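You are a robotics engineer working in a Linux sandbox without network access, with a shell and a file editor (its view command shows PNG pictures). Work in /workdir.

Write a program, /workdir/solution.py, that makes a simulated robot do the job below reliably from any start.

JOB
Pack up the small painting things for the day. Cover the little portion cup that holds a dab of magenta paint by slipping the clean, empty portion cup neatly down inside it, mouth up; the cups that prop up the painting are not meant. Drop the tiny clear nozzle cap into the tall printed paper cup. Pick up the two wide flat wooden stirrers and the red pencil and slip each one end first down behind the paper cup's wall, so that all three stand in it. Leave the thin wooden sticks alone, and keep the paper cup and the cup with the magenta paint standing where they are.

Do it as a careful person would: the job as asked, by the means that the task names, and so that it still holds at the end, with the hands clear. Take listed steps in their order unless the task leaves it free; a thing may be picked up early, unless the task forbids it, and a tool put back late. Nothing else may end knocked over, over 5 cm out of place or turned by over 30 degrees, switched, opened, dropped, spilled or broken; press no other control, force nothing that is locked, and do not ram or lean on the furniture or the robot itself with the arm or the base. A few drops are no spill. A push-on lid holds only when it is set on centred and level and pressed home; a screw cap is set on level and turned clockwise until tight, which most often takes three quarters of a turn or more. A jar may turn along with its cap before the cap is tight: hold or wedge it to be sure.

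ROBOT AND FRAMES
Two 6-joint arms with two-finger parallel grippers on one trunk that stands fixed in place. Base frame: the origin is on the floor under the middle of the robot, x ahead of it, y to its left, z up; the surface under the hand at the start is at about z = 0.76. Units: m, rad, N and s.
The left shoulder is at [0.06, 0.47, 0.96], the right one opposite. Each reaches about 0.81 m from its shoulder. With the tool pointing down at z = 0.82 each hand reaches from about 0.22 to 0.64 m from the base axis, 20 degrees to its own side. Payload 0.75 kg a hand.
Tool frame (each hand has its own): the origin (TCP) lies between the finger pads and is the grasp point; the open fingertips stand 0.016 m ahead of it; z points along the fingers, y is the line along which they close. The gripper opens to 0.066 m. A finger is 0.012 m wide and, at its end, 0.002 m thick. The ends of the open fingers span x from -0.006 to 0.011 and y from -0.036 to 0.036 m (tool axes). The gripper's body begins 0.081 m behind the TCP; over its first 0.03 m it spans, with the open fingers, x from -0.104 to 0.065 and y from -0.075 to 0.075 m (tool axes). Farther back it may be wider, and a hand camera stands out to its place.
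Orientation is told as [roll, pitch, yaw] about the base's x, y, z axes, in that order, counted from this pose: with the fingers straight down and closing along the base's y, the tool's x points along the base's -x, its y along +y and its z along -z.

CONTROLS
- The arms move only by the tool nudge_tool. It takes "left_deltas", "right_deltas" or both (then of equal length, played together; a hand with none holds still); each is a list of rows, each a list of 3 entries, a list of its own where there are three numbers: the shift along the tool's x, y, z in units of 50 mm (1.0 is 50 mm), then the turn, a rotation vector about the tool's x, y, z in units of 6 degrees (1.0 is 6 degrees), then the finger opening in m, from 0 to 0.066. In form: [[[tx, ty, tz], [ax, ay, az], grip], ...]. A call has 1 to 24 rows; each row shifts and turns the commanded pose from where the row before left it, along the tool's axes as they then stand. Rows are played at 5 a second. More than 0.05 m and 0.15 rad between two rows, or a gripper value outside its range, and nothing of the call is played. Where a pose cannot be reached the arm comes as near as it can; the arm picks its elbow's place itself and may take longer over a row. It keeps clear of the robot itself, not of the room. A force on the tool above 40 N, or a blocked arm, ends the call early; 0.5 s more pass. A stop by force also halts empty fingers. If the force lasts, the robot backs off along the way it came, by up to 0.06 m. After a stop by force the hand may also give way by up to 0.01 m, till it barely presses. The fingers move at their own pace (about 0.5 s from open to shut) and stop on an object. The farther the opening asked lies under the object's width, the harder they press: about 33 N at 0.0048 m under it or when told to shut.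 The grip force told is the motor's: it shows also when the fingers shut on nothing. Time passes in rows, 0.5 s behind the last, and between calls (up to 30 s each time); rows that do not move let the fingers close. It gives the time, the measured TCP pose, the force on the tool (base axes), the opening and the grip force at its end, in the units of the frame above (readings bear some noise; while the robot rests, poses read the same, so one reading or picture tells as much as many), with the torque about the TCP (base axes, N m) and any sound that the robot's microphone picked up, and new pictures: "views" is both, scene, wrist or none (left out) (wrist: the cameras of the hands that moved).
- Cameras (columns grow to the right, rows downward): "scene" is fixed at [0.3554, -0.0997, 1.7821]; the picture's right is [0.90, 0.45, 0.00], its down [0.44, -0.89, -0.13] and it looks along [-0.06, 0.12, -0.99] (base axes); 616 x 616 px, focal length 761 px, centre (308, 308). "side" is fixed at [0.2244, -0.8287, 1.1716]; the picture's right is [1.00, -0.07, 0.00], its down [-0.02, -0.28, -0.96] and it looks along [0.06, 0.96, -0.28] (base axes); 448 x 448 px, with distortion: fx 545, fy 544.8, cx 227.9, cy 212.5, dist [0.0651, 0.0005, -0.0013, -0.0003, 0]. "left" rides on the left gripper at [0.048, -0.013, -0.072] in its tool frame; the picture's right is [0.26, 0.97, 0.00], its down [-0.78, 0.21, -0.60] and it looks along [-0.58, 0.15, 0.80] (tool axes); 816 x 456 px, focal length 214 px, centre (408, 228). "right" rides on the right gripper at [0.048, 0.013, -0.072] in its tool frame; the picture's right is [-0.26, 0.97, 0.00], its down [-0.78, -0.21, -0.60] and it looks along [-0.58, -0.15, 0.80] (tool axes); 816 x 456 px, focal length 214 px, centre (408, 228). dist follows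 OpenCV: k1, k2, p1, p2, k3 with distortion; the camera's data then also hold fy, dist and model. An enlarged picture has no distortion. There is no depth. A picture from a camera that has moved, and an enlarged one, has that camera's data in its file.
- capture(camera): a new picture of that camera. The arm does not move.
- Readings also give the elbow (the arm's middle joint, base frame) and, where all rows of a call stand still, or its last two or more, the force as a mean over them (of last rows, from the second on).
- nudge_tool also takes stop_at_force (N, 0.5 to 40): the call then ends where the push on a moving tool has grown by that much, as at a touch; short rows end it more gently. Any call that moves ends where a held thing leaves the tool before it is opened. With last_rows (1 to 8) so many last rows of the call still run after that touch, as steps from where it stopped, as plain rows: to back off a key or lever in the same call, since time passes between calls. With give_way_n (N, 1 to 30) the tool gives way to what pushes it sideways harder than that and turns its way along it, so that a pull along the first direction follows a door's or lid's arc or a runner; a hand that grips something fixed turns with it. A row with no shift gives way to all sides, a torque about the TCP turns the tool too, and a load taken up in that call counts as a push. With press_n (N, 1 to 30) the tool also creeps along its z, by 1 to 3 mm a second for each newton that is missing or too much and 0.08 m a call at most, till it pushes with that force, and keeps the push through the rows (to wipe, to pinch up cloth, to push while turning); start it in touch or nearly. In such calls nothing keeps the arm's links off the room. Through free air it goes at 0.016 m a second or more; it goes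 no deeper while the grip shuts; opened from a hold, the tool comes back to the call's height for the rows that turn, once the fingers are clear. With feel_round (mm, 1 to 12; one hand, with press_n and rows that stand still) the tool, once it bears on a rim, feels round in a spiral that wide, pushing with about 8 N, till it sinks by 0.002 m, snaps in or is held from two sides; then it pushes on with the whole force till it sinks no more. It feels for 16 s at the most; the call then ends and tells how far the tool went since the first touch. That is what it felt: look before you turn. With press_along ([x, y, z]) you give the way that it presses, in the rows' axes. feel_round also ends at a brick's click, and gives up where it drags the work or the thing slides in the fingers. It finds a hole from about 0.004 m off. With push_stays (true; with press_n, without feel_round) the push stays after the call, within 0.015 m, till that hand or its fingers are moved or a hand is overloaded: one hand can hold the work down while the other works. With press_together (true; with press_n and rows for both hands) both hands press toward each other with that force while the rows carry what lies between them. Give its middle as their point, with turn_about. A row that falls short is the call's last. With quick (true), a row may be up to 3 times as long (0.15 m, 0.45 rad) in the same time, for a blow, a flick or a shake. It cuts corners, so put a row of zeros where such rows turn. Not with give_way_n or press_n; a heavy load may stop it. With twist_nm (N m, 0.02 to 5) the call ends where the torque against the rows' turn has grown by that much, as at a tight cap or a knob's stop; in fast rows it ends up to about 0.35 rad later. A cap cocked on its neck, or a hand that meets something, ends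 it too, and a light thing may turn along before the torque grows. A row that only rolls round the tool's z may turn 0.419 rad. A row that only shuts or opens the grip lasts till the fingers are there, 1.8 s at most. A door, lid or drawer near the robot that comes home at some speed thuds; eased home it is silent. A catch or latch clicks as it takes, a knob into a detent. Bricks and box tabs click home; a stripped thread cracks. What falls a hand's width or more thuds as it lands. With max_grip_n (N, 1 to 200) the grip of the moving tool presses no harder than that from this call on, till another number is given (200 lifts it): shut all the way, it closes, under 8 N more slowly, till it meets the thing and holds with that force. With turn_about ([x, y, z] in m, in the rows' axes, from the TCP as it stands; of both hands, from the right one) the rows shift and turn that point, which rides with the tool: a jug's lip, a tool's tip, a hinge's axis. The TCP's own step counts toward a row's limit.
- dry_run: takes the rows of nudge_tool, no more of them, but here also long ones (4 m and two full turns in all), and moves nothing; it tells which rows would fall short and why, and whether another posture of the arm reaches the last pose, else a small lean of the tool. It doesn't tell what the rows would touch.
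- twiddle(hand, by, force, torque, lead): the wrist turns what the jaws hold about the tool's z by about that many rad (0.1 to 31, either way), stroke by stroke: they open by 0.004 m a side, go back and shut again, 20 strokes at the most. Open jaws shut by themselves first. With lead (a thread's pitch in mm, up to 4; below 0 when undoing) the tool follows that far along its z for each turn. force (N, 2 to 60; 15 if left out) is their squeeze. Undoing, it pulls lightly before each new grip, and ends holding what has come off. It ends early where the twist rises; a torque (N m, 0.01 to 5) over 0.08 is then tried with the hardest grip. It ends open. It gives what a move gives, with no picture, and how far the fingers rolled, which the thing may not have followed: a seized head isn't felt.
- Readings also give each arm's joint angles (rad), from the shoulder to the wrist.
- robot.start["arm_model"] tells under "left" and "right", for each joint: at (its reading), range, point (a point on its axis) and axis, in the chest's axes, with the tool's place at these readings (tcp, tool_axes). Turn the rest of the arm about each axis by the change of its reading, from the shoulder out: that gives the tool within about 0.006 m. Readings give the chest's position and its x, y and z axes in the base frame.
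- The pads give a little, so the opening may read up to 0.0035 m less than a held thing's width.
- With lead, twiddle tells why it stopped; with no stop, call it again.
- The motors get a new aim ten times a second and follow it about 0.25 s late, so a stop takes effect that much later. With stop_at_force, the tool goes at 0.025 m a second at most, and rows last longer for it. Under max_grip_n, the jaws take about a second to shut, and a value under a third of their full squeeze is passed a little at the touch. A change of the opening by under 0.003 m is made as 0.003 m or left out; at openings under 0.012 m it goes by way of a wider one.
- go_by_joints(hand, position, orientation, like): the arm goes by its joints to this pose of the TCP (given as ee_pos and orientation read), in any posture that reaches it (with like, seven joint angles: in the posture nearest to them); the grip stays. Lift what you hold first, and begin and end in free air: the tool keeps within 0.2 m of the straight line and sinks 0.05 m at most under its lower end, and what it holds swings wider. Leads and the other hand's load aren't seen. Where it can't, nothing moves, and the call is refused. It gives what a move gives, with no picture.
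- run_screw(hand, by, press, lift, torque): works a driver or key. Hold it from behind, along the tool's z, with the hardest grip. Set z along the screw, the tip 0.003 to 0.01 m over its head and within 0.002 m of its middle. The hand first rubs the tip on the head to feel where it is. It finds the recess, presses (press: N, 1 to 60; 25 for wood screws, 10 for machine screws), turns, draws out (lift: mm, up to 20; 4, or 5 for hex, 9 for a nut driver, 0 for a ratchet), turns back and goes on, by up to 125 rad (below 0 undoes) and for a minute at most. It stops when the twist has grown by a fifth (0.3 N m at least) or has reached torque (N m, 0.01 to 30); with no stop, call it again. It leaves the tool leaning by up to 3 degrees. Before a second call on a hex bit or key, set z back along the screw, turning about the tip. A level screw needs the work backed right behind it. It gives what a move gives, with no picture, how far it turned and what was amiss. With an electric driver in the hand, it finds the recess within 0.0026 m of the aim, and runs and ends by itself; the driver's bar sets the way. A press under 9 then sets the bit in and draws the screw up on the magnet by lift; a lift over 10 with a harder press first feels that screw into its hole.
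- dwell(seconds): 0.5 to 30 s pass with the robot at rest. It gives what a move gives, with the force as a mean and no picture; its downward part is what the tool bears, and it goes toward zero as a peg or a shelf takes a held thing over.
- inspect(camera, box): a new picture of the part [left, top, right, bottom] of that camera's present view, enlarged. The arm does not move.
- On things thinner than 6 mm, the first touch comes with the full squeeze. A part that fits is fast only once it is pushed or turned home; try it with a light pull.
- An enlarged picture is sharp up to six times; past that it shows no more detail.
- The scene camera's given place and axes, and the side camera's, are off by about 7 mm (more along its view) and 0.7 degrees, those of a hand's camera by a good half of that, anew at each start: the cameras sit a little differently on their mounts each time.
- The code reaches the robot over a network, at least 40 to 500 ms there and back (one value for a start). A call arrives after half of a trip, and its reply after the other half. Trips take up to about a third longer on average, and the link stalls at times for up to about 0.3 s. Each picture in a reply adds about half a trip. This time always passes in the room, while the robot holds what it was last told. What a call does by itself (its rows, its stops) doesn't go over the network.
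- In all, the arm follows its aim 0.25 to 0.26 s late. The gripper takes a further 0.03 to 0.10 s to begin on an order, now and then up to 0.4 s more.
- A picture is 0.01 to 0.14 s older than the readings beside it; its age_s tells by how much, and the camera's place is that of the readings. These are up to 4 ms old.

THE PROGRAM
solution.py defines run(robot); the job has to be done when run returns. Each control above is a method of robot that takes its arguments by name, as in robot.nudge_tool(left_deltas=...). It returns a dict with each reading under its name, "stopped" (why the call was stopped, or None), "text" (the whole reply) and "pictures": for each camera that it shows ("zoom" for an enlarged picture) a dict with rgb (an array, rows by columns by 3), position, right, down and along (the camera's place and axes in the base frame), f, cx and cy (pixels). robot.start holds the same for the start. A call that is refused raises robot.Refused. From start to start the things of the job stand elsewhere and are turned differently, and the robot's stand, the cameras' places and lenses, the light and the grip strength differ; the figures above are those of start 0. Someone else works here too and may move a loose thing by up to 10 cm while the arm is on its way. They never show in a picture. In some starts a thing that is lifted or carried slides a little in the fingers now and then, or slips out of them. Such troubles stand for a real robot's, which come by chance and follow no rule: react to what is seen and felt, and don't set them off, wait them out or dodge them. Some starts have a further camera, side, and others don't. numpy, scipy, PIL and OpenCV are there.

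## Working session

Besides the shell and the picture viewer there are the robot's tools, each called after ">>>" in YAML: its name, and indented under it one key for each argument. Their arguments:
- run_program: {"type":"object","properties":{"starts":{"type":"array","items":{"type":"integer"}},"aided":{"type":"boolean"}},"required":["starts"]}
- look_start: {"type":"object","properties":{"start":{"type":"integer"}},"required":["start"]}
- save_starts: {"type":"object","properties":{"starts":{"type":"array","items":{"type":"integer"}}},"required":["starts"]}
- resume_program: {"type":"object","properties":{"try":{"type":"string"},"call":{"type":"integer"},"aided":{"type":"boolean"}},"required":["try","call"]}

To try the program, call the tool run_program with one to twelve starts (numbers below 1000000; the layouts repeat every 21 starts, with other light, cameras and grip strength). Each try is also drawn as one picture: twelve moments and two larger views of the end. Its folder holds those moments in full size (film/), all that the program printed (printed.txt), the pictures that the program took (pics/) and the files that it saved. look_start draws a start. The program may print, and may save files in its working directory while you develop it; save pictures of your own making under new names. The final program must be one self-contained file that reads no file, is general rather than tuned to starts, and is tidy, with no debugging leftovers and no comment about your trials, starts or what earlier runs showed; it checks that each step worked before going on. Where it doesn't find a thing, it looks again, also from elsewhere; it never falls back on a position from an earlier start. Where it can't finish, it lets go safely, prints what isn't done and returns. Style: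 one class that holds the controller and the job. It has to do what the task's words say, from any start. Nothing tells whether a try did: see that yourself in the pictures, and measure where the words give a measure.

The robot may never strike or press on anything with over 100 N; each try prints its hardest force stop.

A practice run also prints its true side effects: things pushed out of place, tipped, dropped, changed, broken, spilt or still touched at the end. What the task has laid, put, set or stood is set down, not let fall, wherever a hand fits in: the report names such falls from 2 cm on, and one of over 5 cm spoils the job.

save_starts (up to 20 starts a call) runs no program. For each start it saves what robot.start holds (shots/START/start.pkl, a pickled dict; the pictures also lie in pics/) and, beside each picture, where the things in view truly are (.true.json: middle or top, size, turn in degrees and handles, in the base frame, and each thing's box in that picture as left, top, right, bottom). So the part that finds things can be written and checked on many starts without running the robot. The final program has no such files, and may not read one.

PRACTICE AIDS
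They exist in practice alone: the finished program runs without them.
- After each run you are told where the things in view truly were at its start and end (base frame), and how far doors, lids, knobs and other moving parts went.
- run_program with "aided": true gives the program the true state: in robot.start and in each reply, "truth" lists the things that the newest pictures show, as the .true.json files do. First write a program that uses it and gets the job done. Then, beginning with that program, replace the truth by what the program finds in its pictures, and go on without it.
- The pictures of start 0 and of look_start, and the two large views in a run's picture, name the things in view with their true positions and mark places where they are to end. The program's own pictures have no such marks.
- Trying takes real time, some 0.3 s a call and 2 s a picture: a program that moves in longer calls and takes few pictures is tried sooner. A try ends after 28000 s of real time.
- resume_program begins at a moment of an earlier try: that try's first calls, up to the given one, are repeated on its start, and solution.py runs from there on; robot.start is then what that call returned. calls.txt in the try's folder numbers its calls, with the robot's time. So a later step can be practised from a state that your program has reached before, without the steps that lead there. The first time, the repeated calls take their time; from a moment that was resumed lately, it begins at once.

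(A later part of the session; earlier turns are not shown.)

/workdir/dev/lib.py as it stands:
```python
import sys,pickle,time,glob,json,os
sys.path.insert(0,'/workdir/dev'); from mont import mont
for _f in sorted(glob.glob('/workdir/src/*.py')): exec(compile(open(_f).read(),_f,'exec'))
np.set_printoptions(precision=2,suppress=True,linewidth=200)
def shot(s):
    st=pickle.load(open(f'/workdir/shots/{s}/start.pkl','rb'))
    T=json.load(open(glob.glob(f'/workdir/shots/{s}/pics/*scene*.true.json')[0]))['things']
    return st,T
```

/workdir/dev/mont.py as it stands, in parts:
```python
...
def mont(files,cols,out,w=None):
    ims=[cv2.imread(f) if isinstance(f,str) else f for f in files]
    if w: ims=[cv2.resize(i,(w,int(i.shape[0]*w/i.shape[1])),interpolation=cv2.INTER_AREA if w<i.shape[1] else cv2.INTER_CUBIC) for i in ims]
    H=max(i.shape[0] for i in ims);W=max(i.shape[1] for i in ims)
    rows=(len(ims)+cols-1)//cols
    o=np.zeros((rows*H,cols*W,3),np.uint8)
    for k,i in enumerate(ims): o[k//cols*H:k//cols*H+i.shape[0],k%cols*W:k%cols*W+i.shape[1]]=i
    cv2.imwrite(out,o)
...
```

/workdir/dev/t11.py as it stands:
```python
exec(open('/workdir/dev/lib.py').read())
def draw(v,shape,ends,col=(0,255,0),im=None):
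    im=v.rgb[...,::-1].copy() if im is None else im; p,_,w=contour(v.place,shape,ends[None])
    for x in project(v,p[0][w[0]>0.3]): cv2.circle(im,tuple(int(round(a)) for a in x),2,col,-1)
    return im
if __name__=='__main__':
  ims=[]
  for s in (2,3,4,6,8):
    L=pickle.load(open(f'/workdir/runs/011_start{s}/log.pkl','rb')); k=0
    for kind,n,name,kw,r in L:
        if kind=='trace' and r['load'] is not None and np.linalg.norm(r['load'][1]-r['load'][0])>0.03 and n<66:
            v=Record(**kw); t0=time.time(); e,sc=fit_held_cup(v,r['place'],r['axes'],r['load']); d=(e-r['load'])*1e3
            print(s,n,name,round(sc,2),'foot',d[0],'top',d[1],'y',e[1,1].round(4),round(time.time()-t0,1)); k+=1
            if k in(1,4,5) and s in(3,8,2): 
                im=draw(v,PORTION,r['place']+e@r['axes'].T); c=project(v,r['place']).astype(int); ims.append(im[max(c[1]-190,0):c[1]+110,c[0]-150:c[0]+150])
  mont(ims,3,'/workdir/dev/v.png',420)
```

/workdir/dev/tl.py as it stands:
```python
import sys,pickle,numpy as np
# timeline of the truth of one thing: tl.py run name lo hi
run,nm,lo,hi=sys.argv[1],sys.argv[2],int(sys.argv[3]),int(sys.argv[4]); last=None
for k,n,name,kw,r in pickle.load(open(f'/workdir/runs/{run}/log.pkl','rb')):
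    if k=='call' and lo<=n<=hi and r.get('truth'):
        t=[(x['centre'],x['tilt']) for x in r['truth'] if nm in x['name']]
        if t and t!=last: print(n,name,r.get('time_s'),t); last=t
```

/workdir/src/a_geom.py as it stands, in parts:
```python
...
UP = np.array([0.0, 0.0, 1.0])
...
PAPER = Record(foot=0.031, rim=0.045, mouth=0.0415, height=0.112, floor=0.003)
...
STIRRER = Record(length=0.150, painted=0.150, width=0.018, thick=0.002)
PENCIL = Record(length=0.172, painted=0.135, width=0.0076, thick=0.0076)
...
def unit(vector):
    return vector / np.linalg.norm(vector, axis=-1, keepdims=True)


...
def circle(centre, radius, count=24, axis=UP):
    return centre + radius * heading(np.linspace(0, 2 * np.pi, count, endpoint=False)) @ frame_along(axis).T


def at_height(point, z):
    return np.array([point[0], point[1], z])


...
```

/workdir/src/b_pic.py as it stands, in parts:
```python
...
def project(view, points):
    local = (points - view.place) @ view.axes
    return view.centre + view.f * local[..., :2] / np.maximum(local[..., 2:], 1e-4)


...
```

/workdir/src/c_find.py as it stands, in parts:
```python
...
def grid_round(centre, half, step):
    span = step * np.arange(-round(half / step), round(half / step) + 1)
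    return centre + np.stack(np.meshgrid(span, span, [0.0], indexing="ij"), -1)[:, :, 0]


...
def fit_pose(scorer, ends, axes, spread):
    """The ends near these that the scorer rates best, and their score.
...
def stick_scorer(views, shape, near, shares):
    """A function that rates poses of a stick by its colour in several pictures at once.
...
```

View /workdir/dev/v.png

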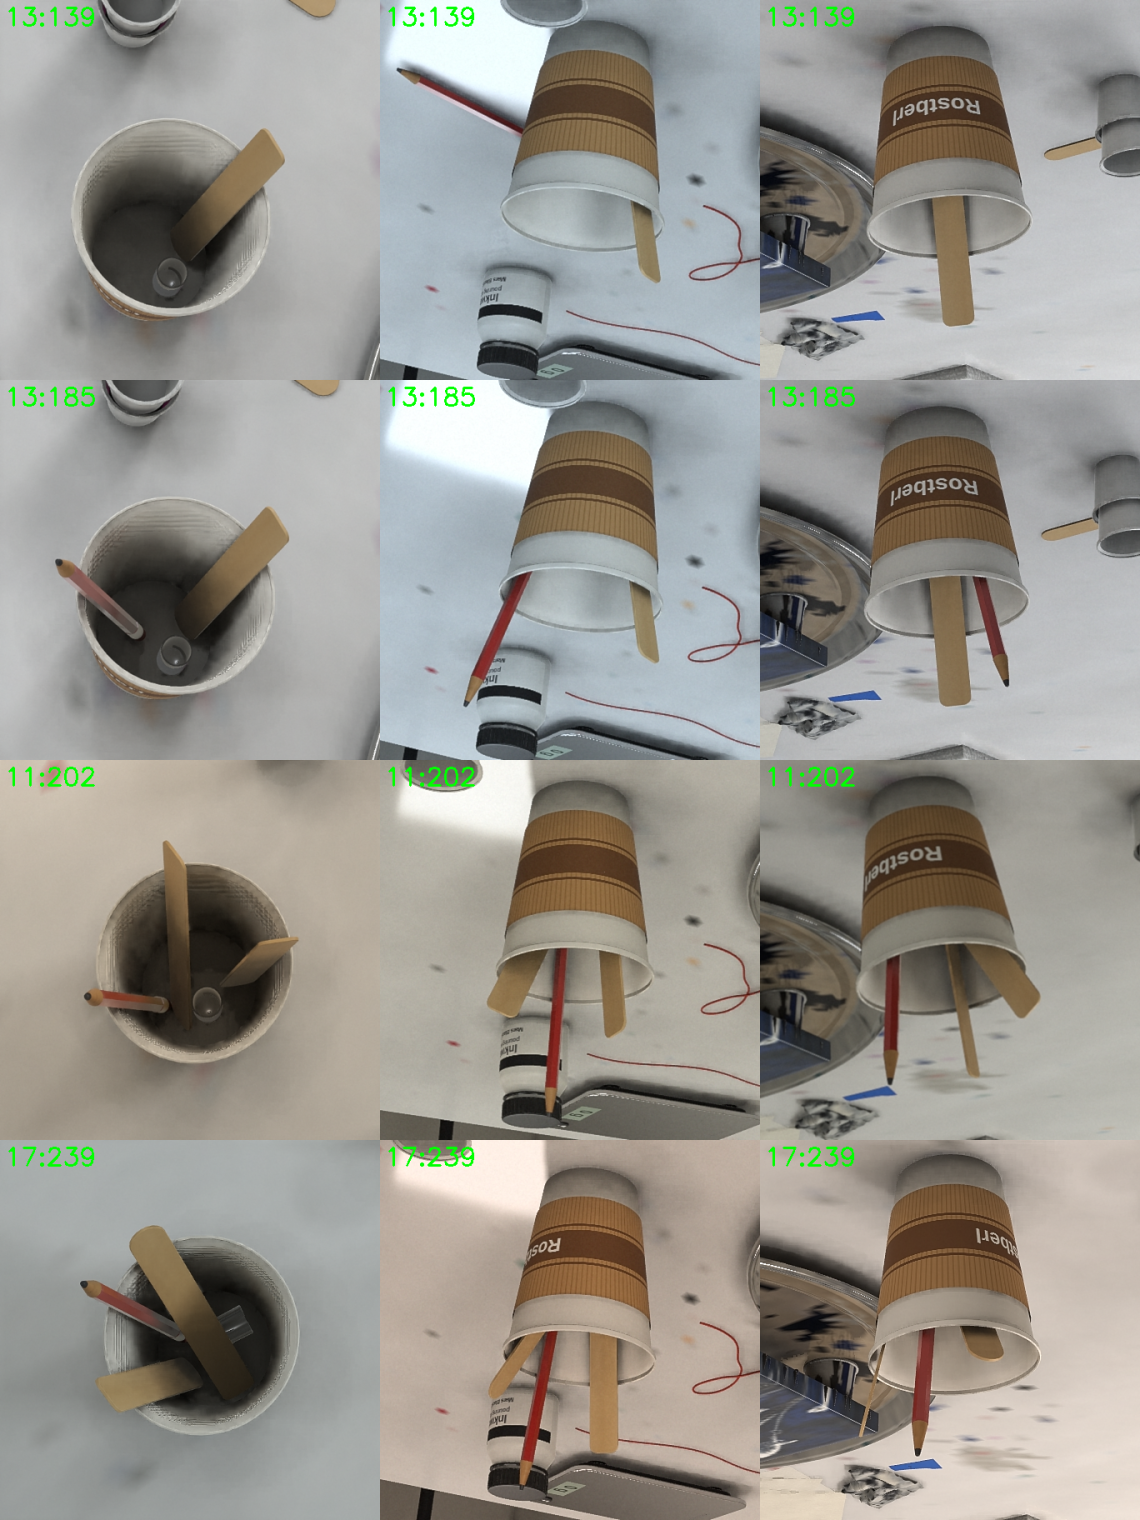

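```bash
cd /workdir; cat > dev/t19.py <<'E'
exec(open('/workdir/dev/lib.py').read())
import glob
def standing_scores(views,paper,shape,most):
    feet = grid_round(paper.ends[0] + UP * PAPER.floor, PAPER.foot, 0.005).reshape(-1, 3)
    feet = feet[np.linalg.norm(feet - feet.mean(0), axis=1) < PAPER.foot - 0.003]
    rests = np.vstack([circle(paper.ends[1], PAPER.mouth - inset, 72) for inset in (0.002, 0.007, 0.014, 0.022)])
    poses = np.array(list(product(feet, rests)))
    poses[:, 1] = poses[:, 0] + unit(poses[:, 1] - poses[:, 0]) * shape.length
    found = []; sc=[]
    scorer = partial(stick_scorer(views, shape, paper.ends[1], np.linspace(0.095, 0.143, 13) / shape.length), known=found)
    while len(found) < most:
        ends, score = fit_pose(scorer, poses[scorer(poses, 0).argmax()], np.eye(3), [0.003, 0.003, 0.001, 0.04, 0.04, 0])
        found.append(ends); sc.append(score)
    return found,sc
ims=[]
for d in sorted(glob.glob('/workdir/runs/01[34]*')):
    E=[e for e in pickle.load(open(d+'/log.pkl','rb')) if e[0]=='cup']
    for _,n,tag,vs,r in E:
        views=[Record(**v) for v in vs]; paper=Record(ends=r['paper'])
        f,sc=standing_scores(views,paper,STIRRER,3); f2,sc2=standing_scores(views,paper,PENCIL,2)
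        tr=[x for x in r['truth'] if ('stir' in x['name'] and 'wide' in x['name'] or 'pencil' in x['name']) and x['centre'][2]>0.8]
        print(d[14:],n,np.array(sc),np.array(sc2),[x['name'][-6:] for x in tr])
        if 'start13' in d:
            for v in views:
                im=v.rgb[...,::-1].copy()
                for e,c in zip(f,[(0,255,0),(0,0,255),(255,0,0)]):
                    p=project(v,e).astype(int); cv2.line(im,tuple(map(int,p[0])),tuple(map(int,p[1])),c,2)
                h,w=im.shape[:2]; ims.append(cv2.resize(im[:,(w-h)//2:(w+h)//2],(456,456)))
            print([np.round((e-paper.ends[0])*1000) for e in f])
mont(ims,3,'/workdir/dev/v.png',380)
E
python dev/t19.py
```

```text
013_start10 140 [0.02 0.02 0.02] [0.01 0.01] []
013_start10 182 [0.88 0.17 0.11] [0.02 0.02] ['tirrer']
013_start10 227 [0.87 0.75 0.21] [0.02 0.02] ['tirrer', 'tirrer']
013_start10 272 [0.88 0.66 0.22] [0.85 0.3 ] ['tirrer', 'tirrer', 'pencil']
013_start9 154 [0.75 0.1  0.09] [0.01 0.01] ['tirrer']
013_start9 192 [0.76 0.74 0.19] [0.02 0.01] ['tirrer', 'tirrer']
013_start9 229 [0.75 0.74 0.25] [0.76 0.21] ['tirrer', 'tirrer', 'pencil']
014_start11 129 [0.66 0.11 0.12] [0.01 0.01] ['tirrer']
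014_start11 166 [0.71 0.7  0.24] [0.01 0.01] ['tirrer', 'tirrer']
014_start11 202 [0.72 0.71 0.23] [0.77 0.35] ['tirrer', 'tirrer', 'pencil']
014_start12 124 [0.71 0.16 0.17] [0.05 0.01] ['tirrer']
014_start12 167 [0.69 0.52 0.24] [0.05 0.01] ['tirrer', 'tirrer']
014_start12 206 [0.69 0.45 0.34] [0.78 0.21] ['tirrer', 'tirrer', 'pencil']
014_start13 139 [0.72 0.46 0.15] [0.01 0.  ] ['tirrer']
[array([[  4.,   5.,   5.],
       [ 22.,  36., 150.]]), array([[-10.,  17.,  -1.],
       [ 15.,  52., 143.]]), array([[ 18.,  -6.,   3.],
       [ 12.,  13., 152.]])]
014_start13 185 [0.73 0.47 0.14] [0.75 0.23] ['tirrer', 'pencil']
[array([[ 14.,   1.,   5.],
       [ 22.,  36., 150.]]), array([[ -0.,   7.,  -3.],
       [ 15.,  54., 139.]]), array([[-16.,  12.,   3.],
       [ 11.,  19., 150.]])]
014_start15 146 [0.68 0.29 0.22] [0.01 0.01] ['tirrer']
014_start15 188 [0.83 0.73 0.4 ] [0.02 0.02] ['tirrer', 'tirrer']
014_start15 224 [0.76 0.63 0.23] [0.77 0.52] ['tirrer', 'tirrer', 'pencil']
014_start16 144 [0.81 0.1  0.08] [0.01 0.  ] ['tirrer']
014_start16 180 [0.81 0.72 0.14] [0.02 0.  ] ['tirrer', 'tirrer']
014_start16 224 [0.69 0.69 0.2 ] [0.58 0.29] ['tirrer', 'tirrer', 'pencil']
014_start17 132 [0.66 0.17 0.09] [0.01 0.01] ['tirrer']
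014_start17 148 [0.66 0.17 0.09] [0.01 0.01] ['tirrer']
014_start17 196 [0.66 0.48 0.17] [0.01 0.01] ['tirrer', 'tirrer']
014_start17 239 [0.64 0.47 0.21] [0.84 0.53] ['tirrer', 'tirrer', 'pencil']
```

View /workdir/dev/v.png

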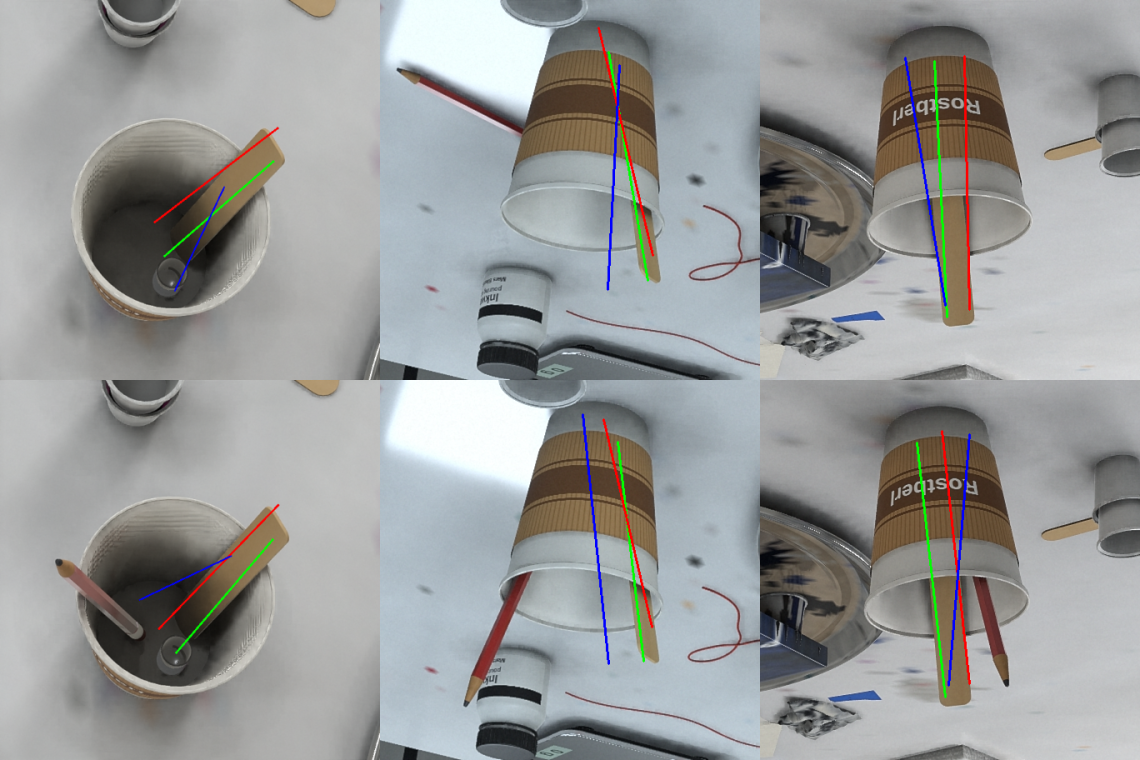

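```bash
cd /workdir; grep -n MISHAP runs/014_*/out.txt; python dev/tl.py 014_start15 cup 30 60 | cut -c1-260 | head; python dev/tl.py 014_start17 stirrer 130 150 | cut -c1-260 | head; cat dev/t15.py; python - <<'E'
import pickle
L=pickle.load(open('/workdir/runs/014_start17/log.pkl','rb'))
for e in L:
    if e[0]=='held': print(e[4]['truth']); break
E
```

```text
runs/014_start13/out.txt:14:[40] MISHAP the clean cup is not where it was
runs/014_start15/out.txt:14:[40] MISHAP the clean cup is not where it was
runs/014_start17/out.txt:65:[139] MISHAP the wide stirrer is not where it was
30 capture None [([0.45, 0.05, 0.777], 0), ([0.377, 0.054, 0.777], 0), ([0.456, -0.044, 0.816], 0), ([0.676, -0.045, 0.78], 180)]
31 nudge_tool 62.7 [([0.45, 0.05, 0.777], 0), ([0.377, 0.054, 0.777], 0), ([0.456, -0.044, 0.816], 0)]
35 nudge_tool 88.1 [([0.45, 0.05, 0.777], 0), ([0.377, 0.054, 0.777], 0), ([0.456, -0.044, 0.816], 0), ([0.679, 0.103, 0.78], 180), ([0.676, -0.045, 0.78], 180)]
39 nudge_tool 96.2 [([0.509, 0.025, 0.777], 0), ([0.377, 0.054, 0.777], 0), ([0.456, -0.044, 0.816], 0), ([0.679, 0.103, 0.78], 180), ([0.676, -0.045, 0.78], 180)]
43 nudge_tool 104.7 [([0.509, 0.025, 0.777], 0), ([0.377, 0.054, 0.777], 0), ([0.456, -0.044, 0.816], 0), ([0.679, 0.103, 0.78], 180)]
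44 nudge_tool 108.5 [([0.509, 0.025, 0.777], 0), ([0.377, 0.054, 0.777], 0), ([0.456, -0.044, 0.816], 0)]
48 nudge_tool 118.5 [([0.509, 0.025, 0.777], 0), ([0.377, 0.054, 0.777], 0), ([0.456, -0.044, 0.816], 0), ([0.679, 0.103, 0.78], 180), ([0.676, -0.045, 0.78], 180)]
49 nudge_tool 122.7 [([0.509, 0.025, 0.777], 0), ([0.377, 0.054, 0.777], 0), ([0.456, -0.044, 0.816], 0), ([0.676, -0.045, 0.78], 180), ([0.679, 0.103, 0.78], 180)]
56 nudge_tool 134.1 [([0.508, 0.025, 0.777], 0), ([0.377, 0.054, 0.777], 0), ([0.456, -0.044, 0.816], 0), ([0.676, -0.045, 0.78], 180), ([0.679, 0.103, 0.78], 180)]
58 nudge_tool 136.6 [([0.509, 0.026, 0.823], 0), ([0.377, 0.054, 0.777], 0), ([0.456, -0.044, 0.816], 0), ([0.676, -0.045, 0.78], 180), ([0.679, 0.103, 0.78], 180)]
130 inspect None [([0.495, -0.081, 0.838], 77), ([0.38, 0.125, 0.761], 0)]
138 nudge_tool 290.4 [([0.495, -0.081, 0.838], 77), ([0.433, 0.077, 0.761], 0)]
src=open('/workdir/dev/t11.py').read().split("if __name__")[0]; exec(src)
ims=[]
for d in sorted(glob.glob('/workdir/runs/%s*'%sys.argv[1])):
  for kind,n,tag,vs,r in pickle.load(open(d+'/log.pkl','rb')):
    if kind!='cup': continue
    paper=Record(ends=r['paper'],shape=PAPER); v=Record(**vs['scene'])
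    tp=[t for t in r['truth'] if t['name']=='paper cup'][0]; off=at_height(paper.ends[0]-tp['centre'],0)
    T=[t for t in r['truth'] if t['name']=='nozzle cap']
    hid=~hull_mask(v,[circle(paper.ends[1],PAPER.mouth-0.003)])|grow(stick_colour(v,STIRRER)+stick_colour(v,PENCIL)>0.7,4); t0=time.time()
    e,sc=fit_round(v,hid,CAP,paper.ends[0]+UP*PAPER.floor,0.022)
    print(d[-7:],n,round(sc,2),'lying' if e[1,2]<0.78 else 'standing',T and ((e.mean(0)-off-T[0]['centre'])*1e3).round(),T and T[0]['tilt'],round(time.time()-t0,1))
    im=draw(v,CAP,e); c=project(v,paper.ends[0]).astype(int); ims.append(im[c[1]-130:c[1]+130,c[0]-130:c[0]+130])
mont(ims,7,'/workdir/dev/v.png',240)
[{'name': 'clean portion cup', 'centre': [0.337, 0.031, 0.799], 'size': [0.042, 0.04, 0.035], 'yaw': 170.0, 'tilt': 1, 'foot_top_z': [0.781, 0.817]}, {'name': 'clean portion cup', 'centre': [0.337, 0.032, 0.777], 'size': [0.042, 0.04, 0.035], 'yaw': 53.0, 'tilt': 0, 'foot_top_z': [0.76, 0.795]}, {'name': 'nozzle cap', 'centre': [0.468, -0.054, 0.772], 'size': [0.016, 0.015, 0.029], 'yaw': -149.0, 'tilt': 89, 'foot_top_z': [0.763, 0.782]}, {'name': 'paper cup', 'centre': [0.47, -0.06, 0.816], 'size': [0.09, 0.088, 0.112], 'yaw': -90.0, 'tilt': 0, 'foot_top_z': [0.76, 0.872]}, {'name': 'wide stirrer', 'centre': [0.491, -0.078, 0.962], 'size': [0.15, 0.018, 0.002], 'yaw': 135.0, 'tilt': 86, 'foot_top_z': [0.887, 1.038]}, {'name': 'wide stirrer', 'centre': [0.38, 0.125, 0.761], 'size': [0.15, 0.018, 0.002], 'yaw': -152.0, 'tilt': 0, 'foot_top_z': [0.76, 0.762]}, {'name': 'pencil', 'centre': [0.45, -0.19, 0.764], 'size': [0.172, 0.008, 0.008], 'yaw': -90.0, 'tilt': 0, 'foot_top_z': [0.76, 0.768]}, {'name': 'small riser cup', 'centre': [0.676, -0.045, 0.78], 'size': [0.042, 0.04, 0.035], 'yaw': -90.0, 'tilt':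 180, 'foot_top_z': [0.762, 0.797]}, {'name': 'small riser cup', 'centre': [0.679, 0.103, 0.78], 'size': [0.042, 0.04, 0.035], 'yaw': -90.0, 'tilt': 180, 'foot_top_z': [0.762, 0.797]}, {'name': 'paint jar', 'centre': [0.743, -0.211, 0.802], 'size': [0.065, 0.064, 0.084], 'yaw': -90.0, 'tilt': 0, 'foot_top_z': [0.76, 0.844]}, {'name': 'flower painting', 'centre': [0.781, 0.027, 0.805], 'size': [0.205, 0.256, 0.016], 'yaw': -91.0, 'tilt': 0, 'foot_top_z': [0.797, 0.813]}, {'name': 'round drip tray', 'centre': [0.775, 0.031, 0.77], 'size': [0.409, 0.409, 0.02], 'yaw': -90.0, 'tilt': 0, 'foot_top_z': [0.76, 0.78]}, {'name': 'pulling string', 'centre': [0.709, -0.27, 0.761], 'corners': [[0.734, -0.324, 0.761], [0.654, -0.201, 0.761], [0.639, -0.199, 0.761], [0.721, -0.338, 0.761]], 'top_z': 0.763}, {'name': 'lid', 'centre': [0.6, -0.45, 0.842], 'size': [0.054, 0.054, 0.015], 'yaw': -90.0, 'tilt': 0, 'foot_top_z': [0.834, 0.849]}, {'name': 'black paint tub', 'centre': [0.6, -0.45, 0.803], 'size': [0.064, 0.064, 0.086], 'yaw': -90.0, 'tilt': 0, 'foot_top_z': [0.76, 0.846]}]
```

```bash
cd /workdir; cat > dev/t20.py <<'E'
exec(open('/workdir/dev/lib.py').read())
ims=[]
for d in sorted(glob.glob('/workdir/runs/%s*'%sys.argv[1])):
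  for kind,n,tag,vs,r in pickle.load(open(d+'/log.pkl','rb')):
    if kind!='held' or not r['truth']: continue
    views=[Record(**v) for v in vs]; shape=PENCIL if r['name']=='pencil' else STIRRER
    place,axes=r['place'],r['axes']; ends=place+r['load']@axes.T
    shares = np.linspace(0.02, shape.length - 0.04, 16) / shape.length
    found, score = fit_pose(stick_scorer(views, shape, ends.mean(0), shares), ends[::-1], axes,[0.003, 0.002, 0.003, 0.015, 0.1, 0.015])
    tp=[t for t in r['truth'] if t['name']=='paper cup'][0]; off=at_height(r['paper'][0]-tp['centre'],0)
    T=[t for t in r['truth'] if t['name']==r['name'] and t['centre'][2]>0.9]
    if not T: print(d[-7:],n,'no truth'); continue
    T=T[0]; c=np.array(T['centre'])+off
    print(d[-7:],n,r['name'][-6:],round(score,2),'pred-true',((ends.mean(0)-c)*1e3).round(),'found-true',((found.mean(0)-c)*1e3).round(),'tilt',T['tilt'],np.degrees(np.arcsin(abs(unit(found[1]-found[0])[2]))).round(),'tip moved',((found[0]-ends[1])*1e3).round())
    if np.linalg.norm(found[0]-ends[1])>0.007:
        for v in views:
            im=v.rgb[...,::-1].copy()
            for e,col in zip([ends,found],[(255,0,0),(0,255,0)]):
                p=project(v,e).astype(int); cv2.line(im,tuple(map(int,p[0])),tuple(map(int,p[1])),col,1)
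            h,w=im.shape[:2]; im=cv2.resize(im[:,(w-h)//2:(w+h)//2],(456,456)); cv2.putText(im,f'{d[-2:]}:{n}',(5,30),0,1,(0,255,0),2); ims.append(im)
mont(ims,4,'/workdir/dev/v.png',340)
E
python dev/t20.py 014
```

```text
start11 115 tirrer 0.85 pred-true [-1.  0.  0.] found-true [-2.  0.  0.] tilt 85 84.0 tip moved [-1. -1. -0.]
start11 151 tirrer 0.81 pred-true [-0. -1.  1.] found-true [-1. -1.  1.] tilt 90 84.0 tip moved [-1.  1.  0.]
start11 188 pencil 0.94 pred-true [-1. -1.  6.] found-true [-1.  1.  5.] tilt 86 84.0 tip moved [-0.  2. -1.]
start12 109 tirrer 0.84 pred-true [-0.  0.  0.] found-true [ 0. -0. -0.] tilt 93 84.0 tip moved [ 0. -0. -0.]
start12 151 tirrer 0.86 pred-true [0. 0. 1.] found-true [ 0. -0.  0.] tilt 93 84.0 tip moved [-0. -0. -0.]
start12 191 pencil 0.96 pred-true [-1. -0.  6.] found-true [-1. -0.  7.] tilt 100 80.0 tip moved [-1. -0.  1.]
start13 125 tirrer 0.97 pred-true [ 0.  2. -2.] found-true [ 0.  1. -1.] tilt 97 84.0 tip moved [-0. -1.  0.]
start13 162 pencil 0.63 pred-true [-1. -1.  8.] found-true [ 1. -6.  7.] tilt 92 85.0 tip moved [ 4. -8. -1.]
start13 167 pencil 0.86 pred-true [-0. -6.  5.] found-true [-0. -1.  6.] tilt 99 73.0 tip moved [-0.  8.  1.]
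start13 171 pencil 0.88 pred-true [ 0. -1.  6.] found-true [ 0. -0.  6.] tilt 97 75.0 tip moved [-0. -0. -1.]
start15 132 tirrer 0.92 pred-true [1. 1. 2.] found-true [0. 0. 2.] tilt 87 84.0 tip moved [-1. -0.  0.]
start15 174 tirrer 0.97 pred-true [ 1. -1.  1.] found-true [1. 0. 1.] tilt 95 85.0 tip moved [-1.  2. -0.]
start15 210 pencil 0.95 pred-true [ 1. -0.  7.] found-true [-1. -0.  7.] tilt 95 86.0 tip moved [-3. -0. -0.]
start16 130 tirrer 0.72 pred-true [-1. -0.  4.] found-true [ 2. -1.  3.] tilt 86 85.0 tip moved [ 5. -1. -0.]
start16 166 tirrer 0.77 pred-true [-1. -2.  3.] found-true [ 1. -2.  3.] tilt 84 83.0 tip moved [ 2.  2. -0.]
start16 206 pencil 0.88 pred-true [-7. -1. -2.] found-true [ 2. -2.  0.] tilt 88 84.0 tip moved [11. -2.  2.]
start16 210 pencil 0.91 pred-true [ 1. -1. -0.] found-true [ 1. -1.  1.] tilt 86 83.0 tip moved [-2.  1.  1.]
start17 118 tirrer 0.93 pred-true [ 0.  1. -0.] found-true [-0.  1. -1.] tilt 86 85.0 tip moved [-1. -0. -0.]
start17 173 tirrer 0.81 pred-true [ 0. -0. -2.] found-true [-6. -4. -1.] tilt 86 87.0 tip moved [-8. -6.  1.]
start17 178 tirrer 0.84 pred-true [-6. -4. -2.] found-true [-10.  -9.  -1.] tilt 84 86.0 tip moved [-5. -9.  0.]
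start17 182 tirrer 0.86 pred-true [-10.  -9.  -2.] found-true [-12. -11.  -1.] tilt 81 85.0 tip moved [-3. -4.  0.]
start17 224 pencil 0.96 pred-true [ 0. -3.  6.] found-true [-1. -1.  6.] tilt 91 79.0 tip moved [-2.  2. -0.]
```

View /workdir/dev/v.png

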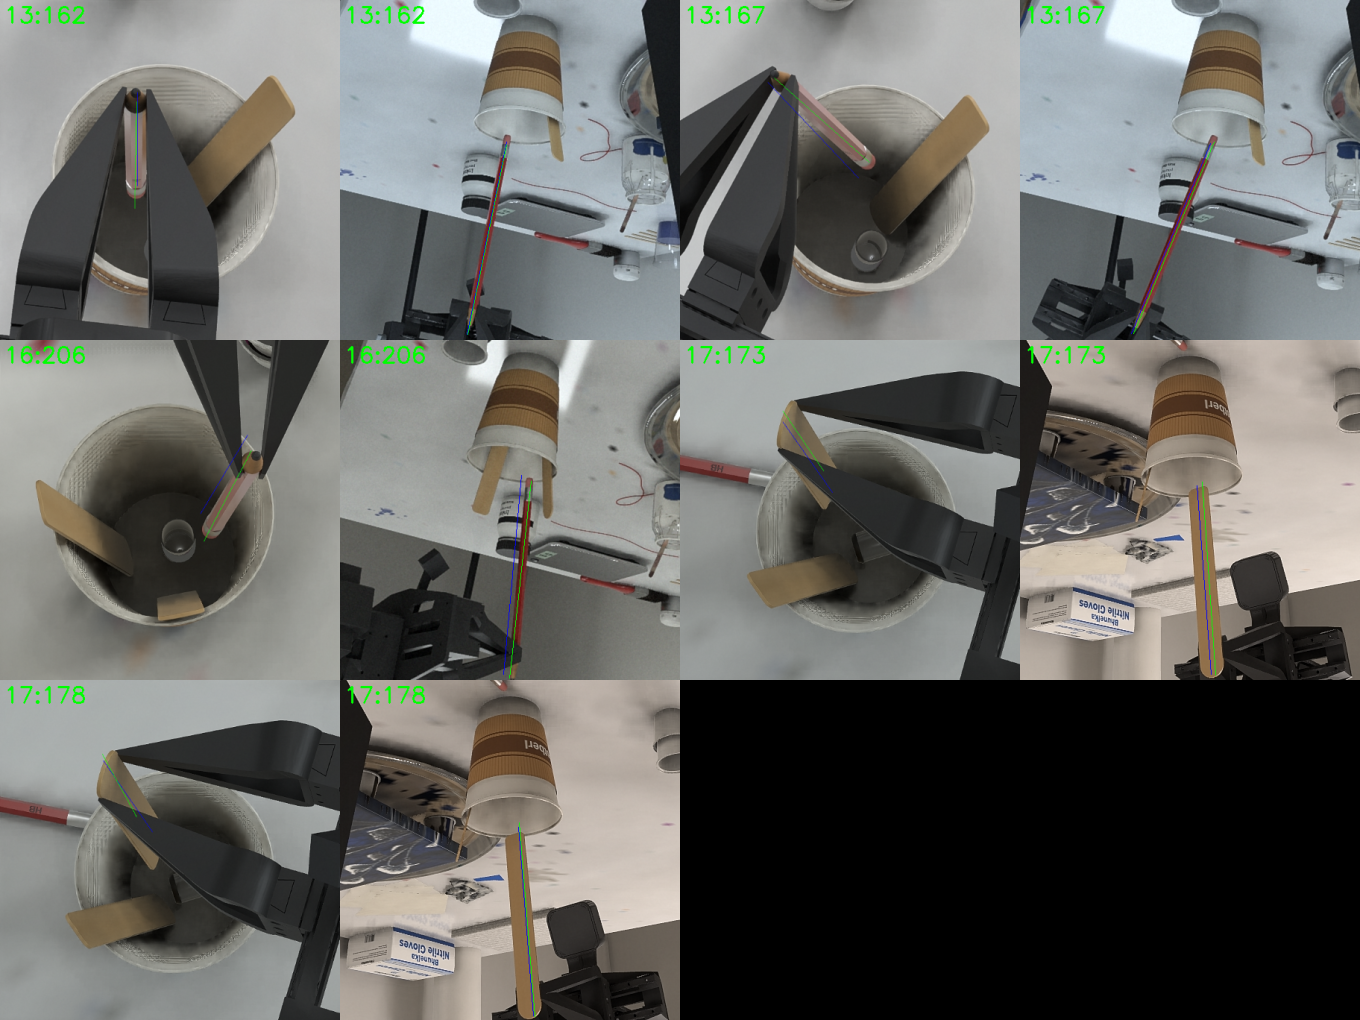

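```bash
cd /workdir; cat > dev/t21.py <<'E'
exec(open('/workdir/dev/lib.py').read())
ims=[]
for kind,n,tag,vs,r in pickle.load(open('/workdir/runs/014_start17/log.pkl','rb')):
    if kind!='held' or n not in (173,178,182): continue
    views=[Record(**v) for v in vs]; shape=STIRRER
    place,axes=r['place'],r['axes']; ends=place+r['load']@axes.T
    tp=[t for t in r['truth'] if t['name']=='paper cup'][0]; off=at_height(r['paper'][0]-tp['centre'],0)
    T=[t for t in r['truth'] if t['name']==r['name'] and t['centre'][2]>0.9][0]; print(T,off,ends*1000,axes, views[0].axes.T)
    for v in views:
        im=v.rgb[...,::-1].copy()
        q=np.array([ends[0]+0.009*axes[:,1],ends[1]+0.009*axes[:,1],ends[1]-0.009*axes[:,1],ends[0]-0.009*axes[:,1]])
        cv2.polylines(im,[project(v,q).astype(np.int32)],True,(255,0,0),1)
        cv2.circle(im,tuple(map(int,project(v,np.array(T['centre'])+off))),4,(0,0,255),-1)
        cv2.polylines(im,[project(v,circle(r['paper'][1],0.045,48)).astype(np.int32)],True,(0,255,0),1)
        h,w=im.shape[:2]; im=cv2.resize(im[:,(w-h)//2:(w+h)//2],(616,616)); ims.append(im)
mont(ims[0::2]+ims[1::2],3,'/workdir/dev/v.png',480)
E
python dev/t21.py
```

```text
{'name': 'wide stirrer', 'centre': [0.452, -0.078, 0.964], 'size': [0.15, 0.018, 0.002], 'yaw': -144.0, 'tilt': 86, 'foot_top_z': [0.888, 1.039]} [0.   0.01 0.  ] [[ 450.81  -77.43 1036.36]
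 [ 462.5   -67.56  887.14]] [[-0.08 -0.99 -0.08]
 [-0.06  0.09 -0.99]
 [ 1.   -0.07 -0.07]] [[-0.2   0.98 -0.  ]
 [ 0.95  0.19 -0.26]
 [-0.25 -0.05 -0.97]]
{'name': 'wide stirrer', 'centre': [0.457, -0.074, 0.965], 'size': [0.15, 0.018, 0.002], 'yaw': -141.0, 'tilt': 84, 'foot_top_z': [0.889, 1.04]} [0.   0.01 0.  ] [[ 449.56  -76.57 1037.84]
 [ 461.56  -66.55  888.66]] [[-0.11 -0.99 -0.08]
 [-0.1   0.1  -0.99]
 [ 0.99 -0.1  -0.11]] [[-0.2   0.98 -0.  ]
 [ 0.95  0.19 -0.26]
 [-0.25 -0.05 -0.97]]
{'name': 'wide stirrer', 'centre': [0.461, -0.07, 0.961], 'size': [0.15, 0.018, 0.002], 'yaw': -133.0, 'tilt': 81, 'foot_top_z': [0.887, 1.036]} [0.   0.01 0.  ] [[ 449.52  -77.62 1034.07]
 [ 461.34  -67.22  884.9 ]] [[-0.13 -0.99 -0.08]
 [-0.15  0.1  -0.98]
 [ 0.98 -0.11 -0.16]] [[-0.2   0.98 -0.  ]
 [ 0.95  0.19 -0.26]
 [-0.25 -0.05 -0.97]]
```

View /workdir/dev/v.png

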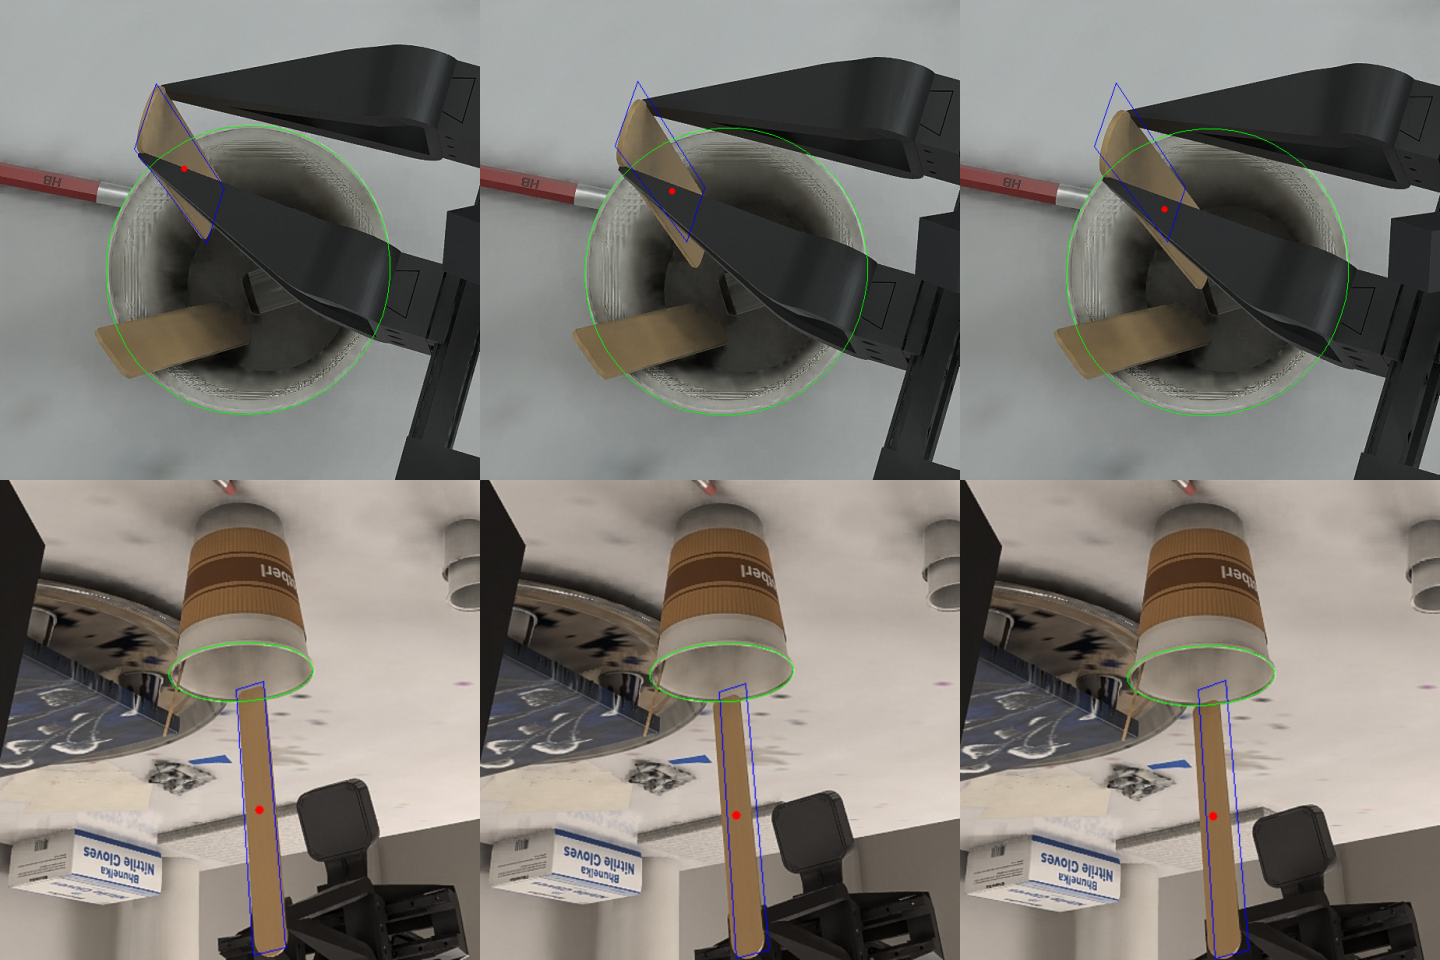

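```bash
cd /workdir; cat dev/inhand.py dev/slips.py; python dev/t20.py 013
```

```text
exec(open('/workdir/dev/lib.py').read())
for run in sys.argv[1:]:
  for d in sorted(glob.glob(f'/workdir/runs/{run}*')):
    L=pickle.load(open(d+'/log.pkl','rb')); truth=None; o=''
    for kind,n,name,kw,r in L:
        if kind=='call' and r.get('truth'): truth=r['truth']
        if kind=='trace' and r['load'] is not None:
            mid=r['place']+r['axes']@r['load'].mean(0); t=min(truth,key=lambda t:np.linalg.norm(t['centre']-mid))
            e=(t['centre']-mid)@r['axes']*1e3; w=r['axes']@unit(r['load'][1]-r['load'][0])
            if name=='taken': o+='\n   '+t['name'][-7:]; e0=e; o+=str(e.round().astype(int))
            else: o+=f' {name[:4]}{(e-e0).round().astype(int)}'.replace('[ ','[').replace('  ',' ')+(f"t{t['tilt']}" if 'cup' in t['name'] else '')
    print(d[-12:],o)
exec(open('/workdir/dev/lib.py').read())
for pre in sys.argv[1:]:
 for d in sorted(glob.glob('/workdir/runs/%s*'%pre)):
  L=[e for e in pickle.load(open(d+'/log.pkl','rb')) if e[0]=='call' and 'left_ee_pos' in e[4]]
  for i,(k,n,name,kw,r) in enumerate(L):
    if r.get('stopped'):
        a='left' if 'left_deltas' in kw else 'right'; print(d[-11:],r['stopped'][:60])
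        for k,n,name,kw,r in L[i-5:i+1]:
            p=np.array(r[a+'_ee_pos']); T=[t for t in r.get('truth') or [] if np.linalg.norm(t['centre']-p)<0.12 and 'stirrer' in t['name']]
            print('  ',n,r['time_s'],len(kw.get(a+'_deltas',[])),p*1e3,r[a+'_width'],r[a+'_gripper_force'],r[a+'_ft_force'],[(t['centre'],t['tilt']) for t in T][-2:])
start10 166 tirrer 0.95 pred-true [-2. -3.  0.] found-true [-2. -1.  1.] tilt 91 85.0 tip moved [0. 3. 0.]
start10 213 tirrer 0.96 pred-true [-0. -2.  2.] found-true [-1.  0.  2.] tilt 91 84.0 tip moved [-0.  3.  0.]
start10 259 pencil 0.33 pred-true [1. 0. 7.] found-true [ 1. -0.  8.] tilt 91 85.0 tip moved [ 0. -0.  1.]
_start9 140 tirrer 0.95 pred-true [0. 1. 0.] found-true [-1. -0. -0.] tilt 84 85.0 tip moved [-2. -3. -0.]
_start9 177 tirrer 0.89 pred-true [0. 1. 0.] found-true [-1.  1.  0.] tilt 95 85.0 tip moved [-1.  2. -0.]
_start9 214 pencil 0.96 pred-true [-1. -0. -4.] found-true [ 1.  0. -4.] tilt 95 85.0 tip moved [ 1.  1. -0.]Traceback (most recent call last):
  File "/workdir/dev/t20.py", line 21, in <module>
    mont(ims,4,'/workdir/dev/v.png',340)
    ~~~~^^^^^^^^^^^^^^^^^^^^^^^^^^^^^^^^
  File "/workdir/dev/mont.py", line 5, in mont
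    H=max(i.shape[0] for i in ims);W=max(i.shape[1] for i in ims)
ValueError: max() iterable argument is empty
```

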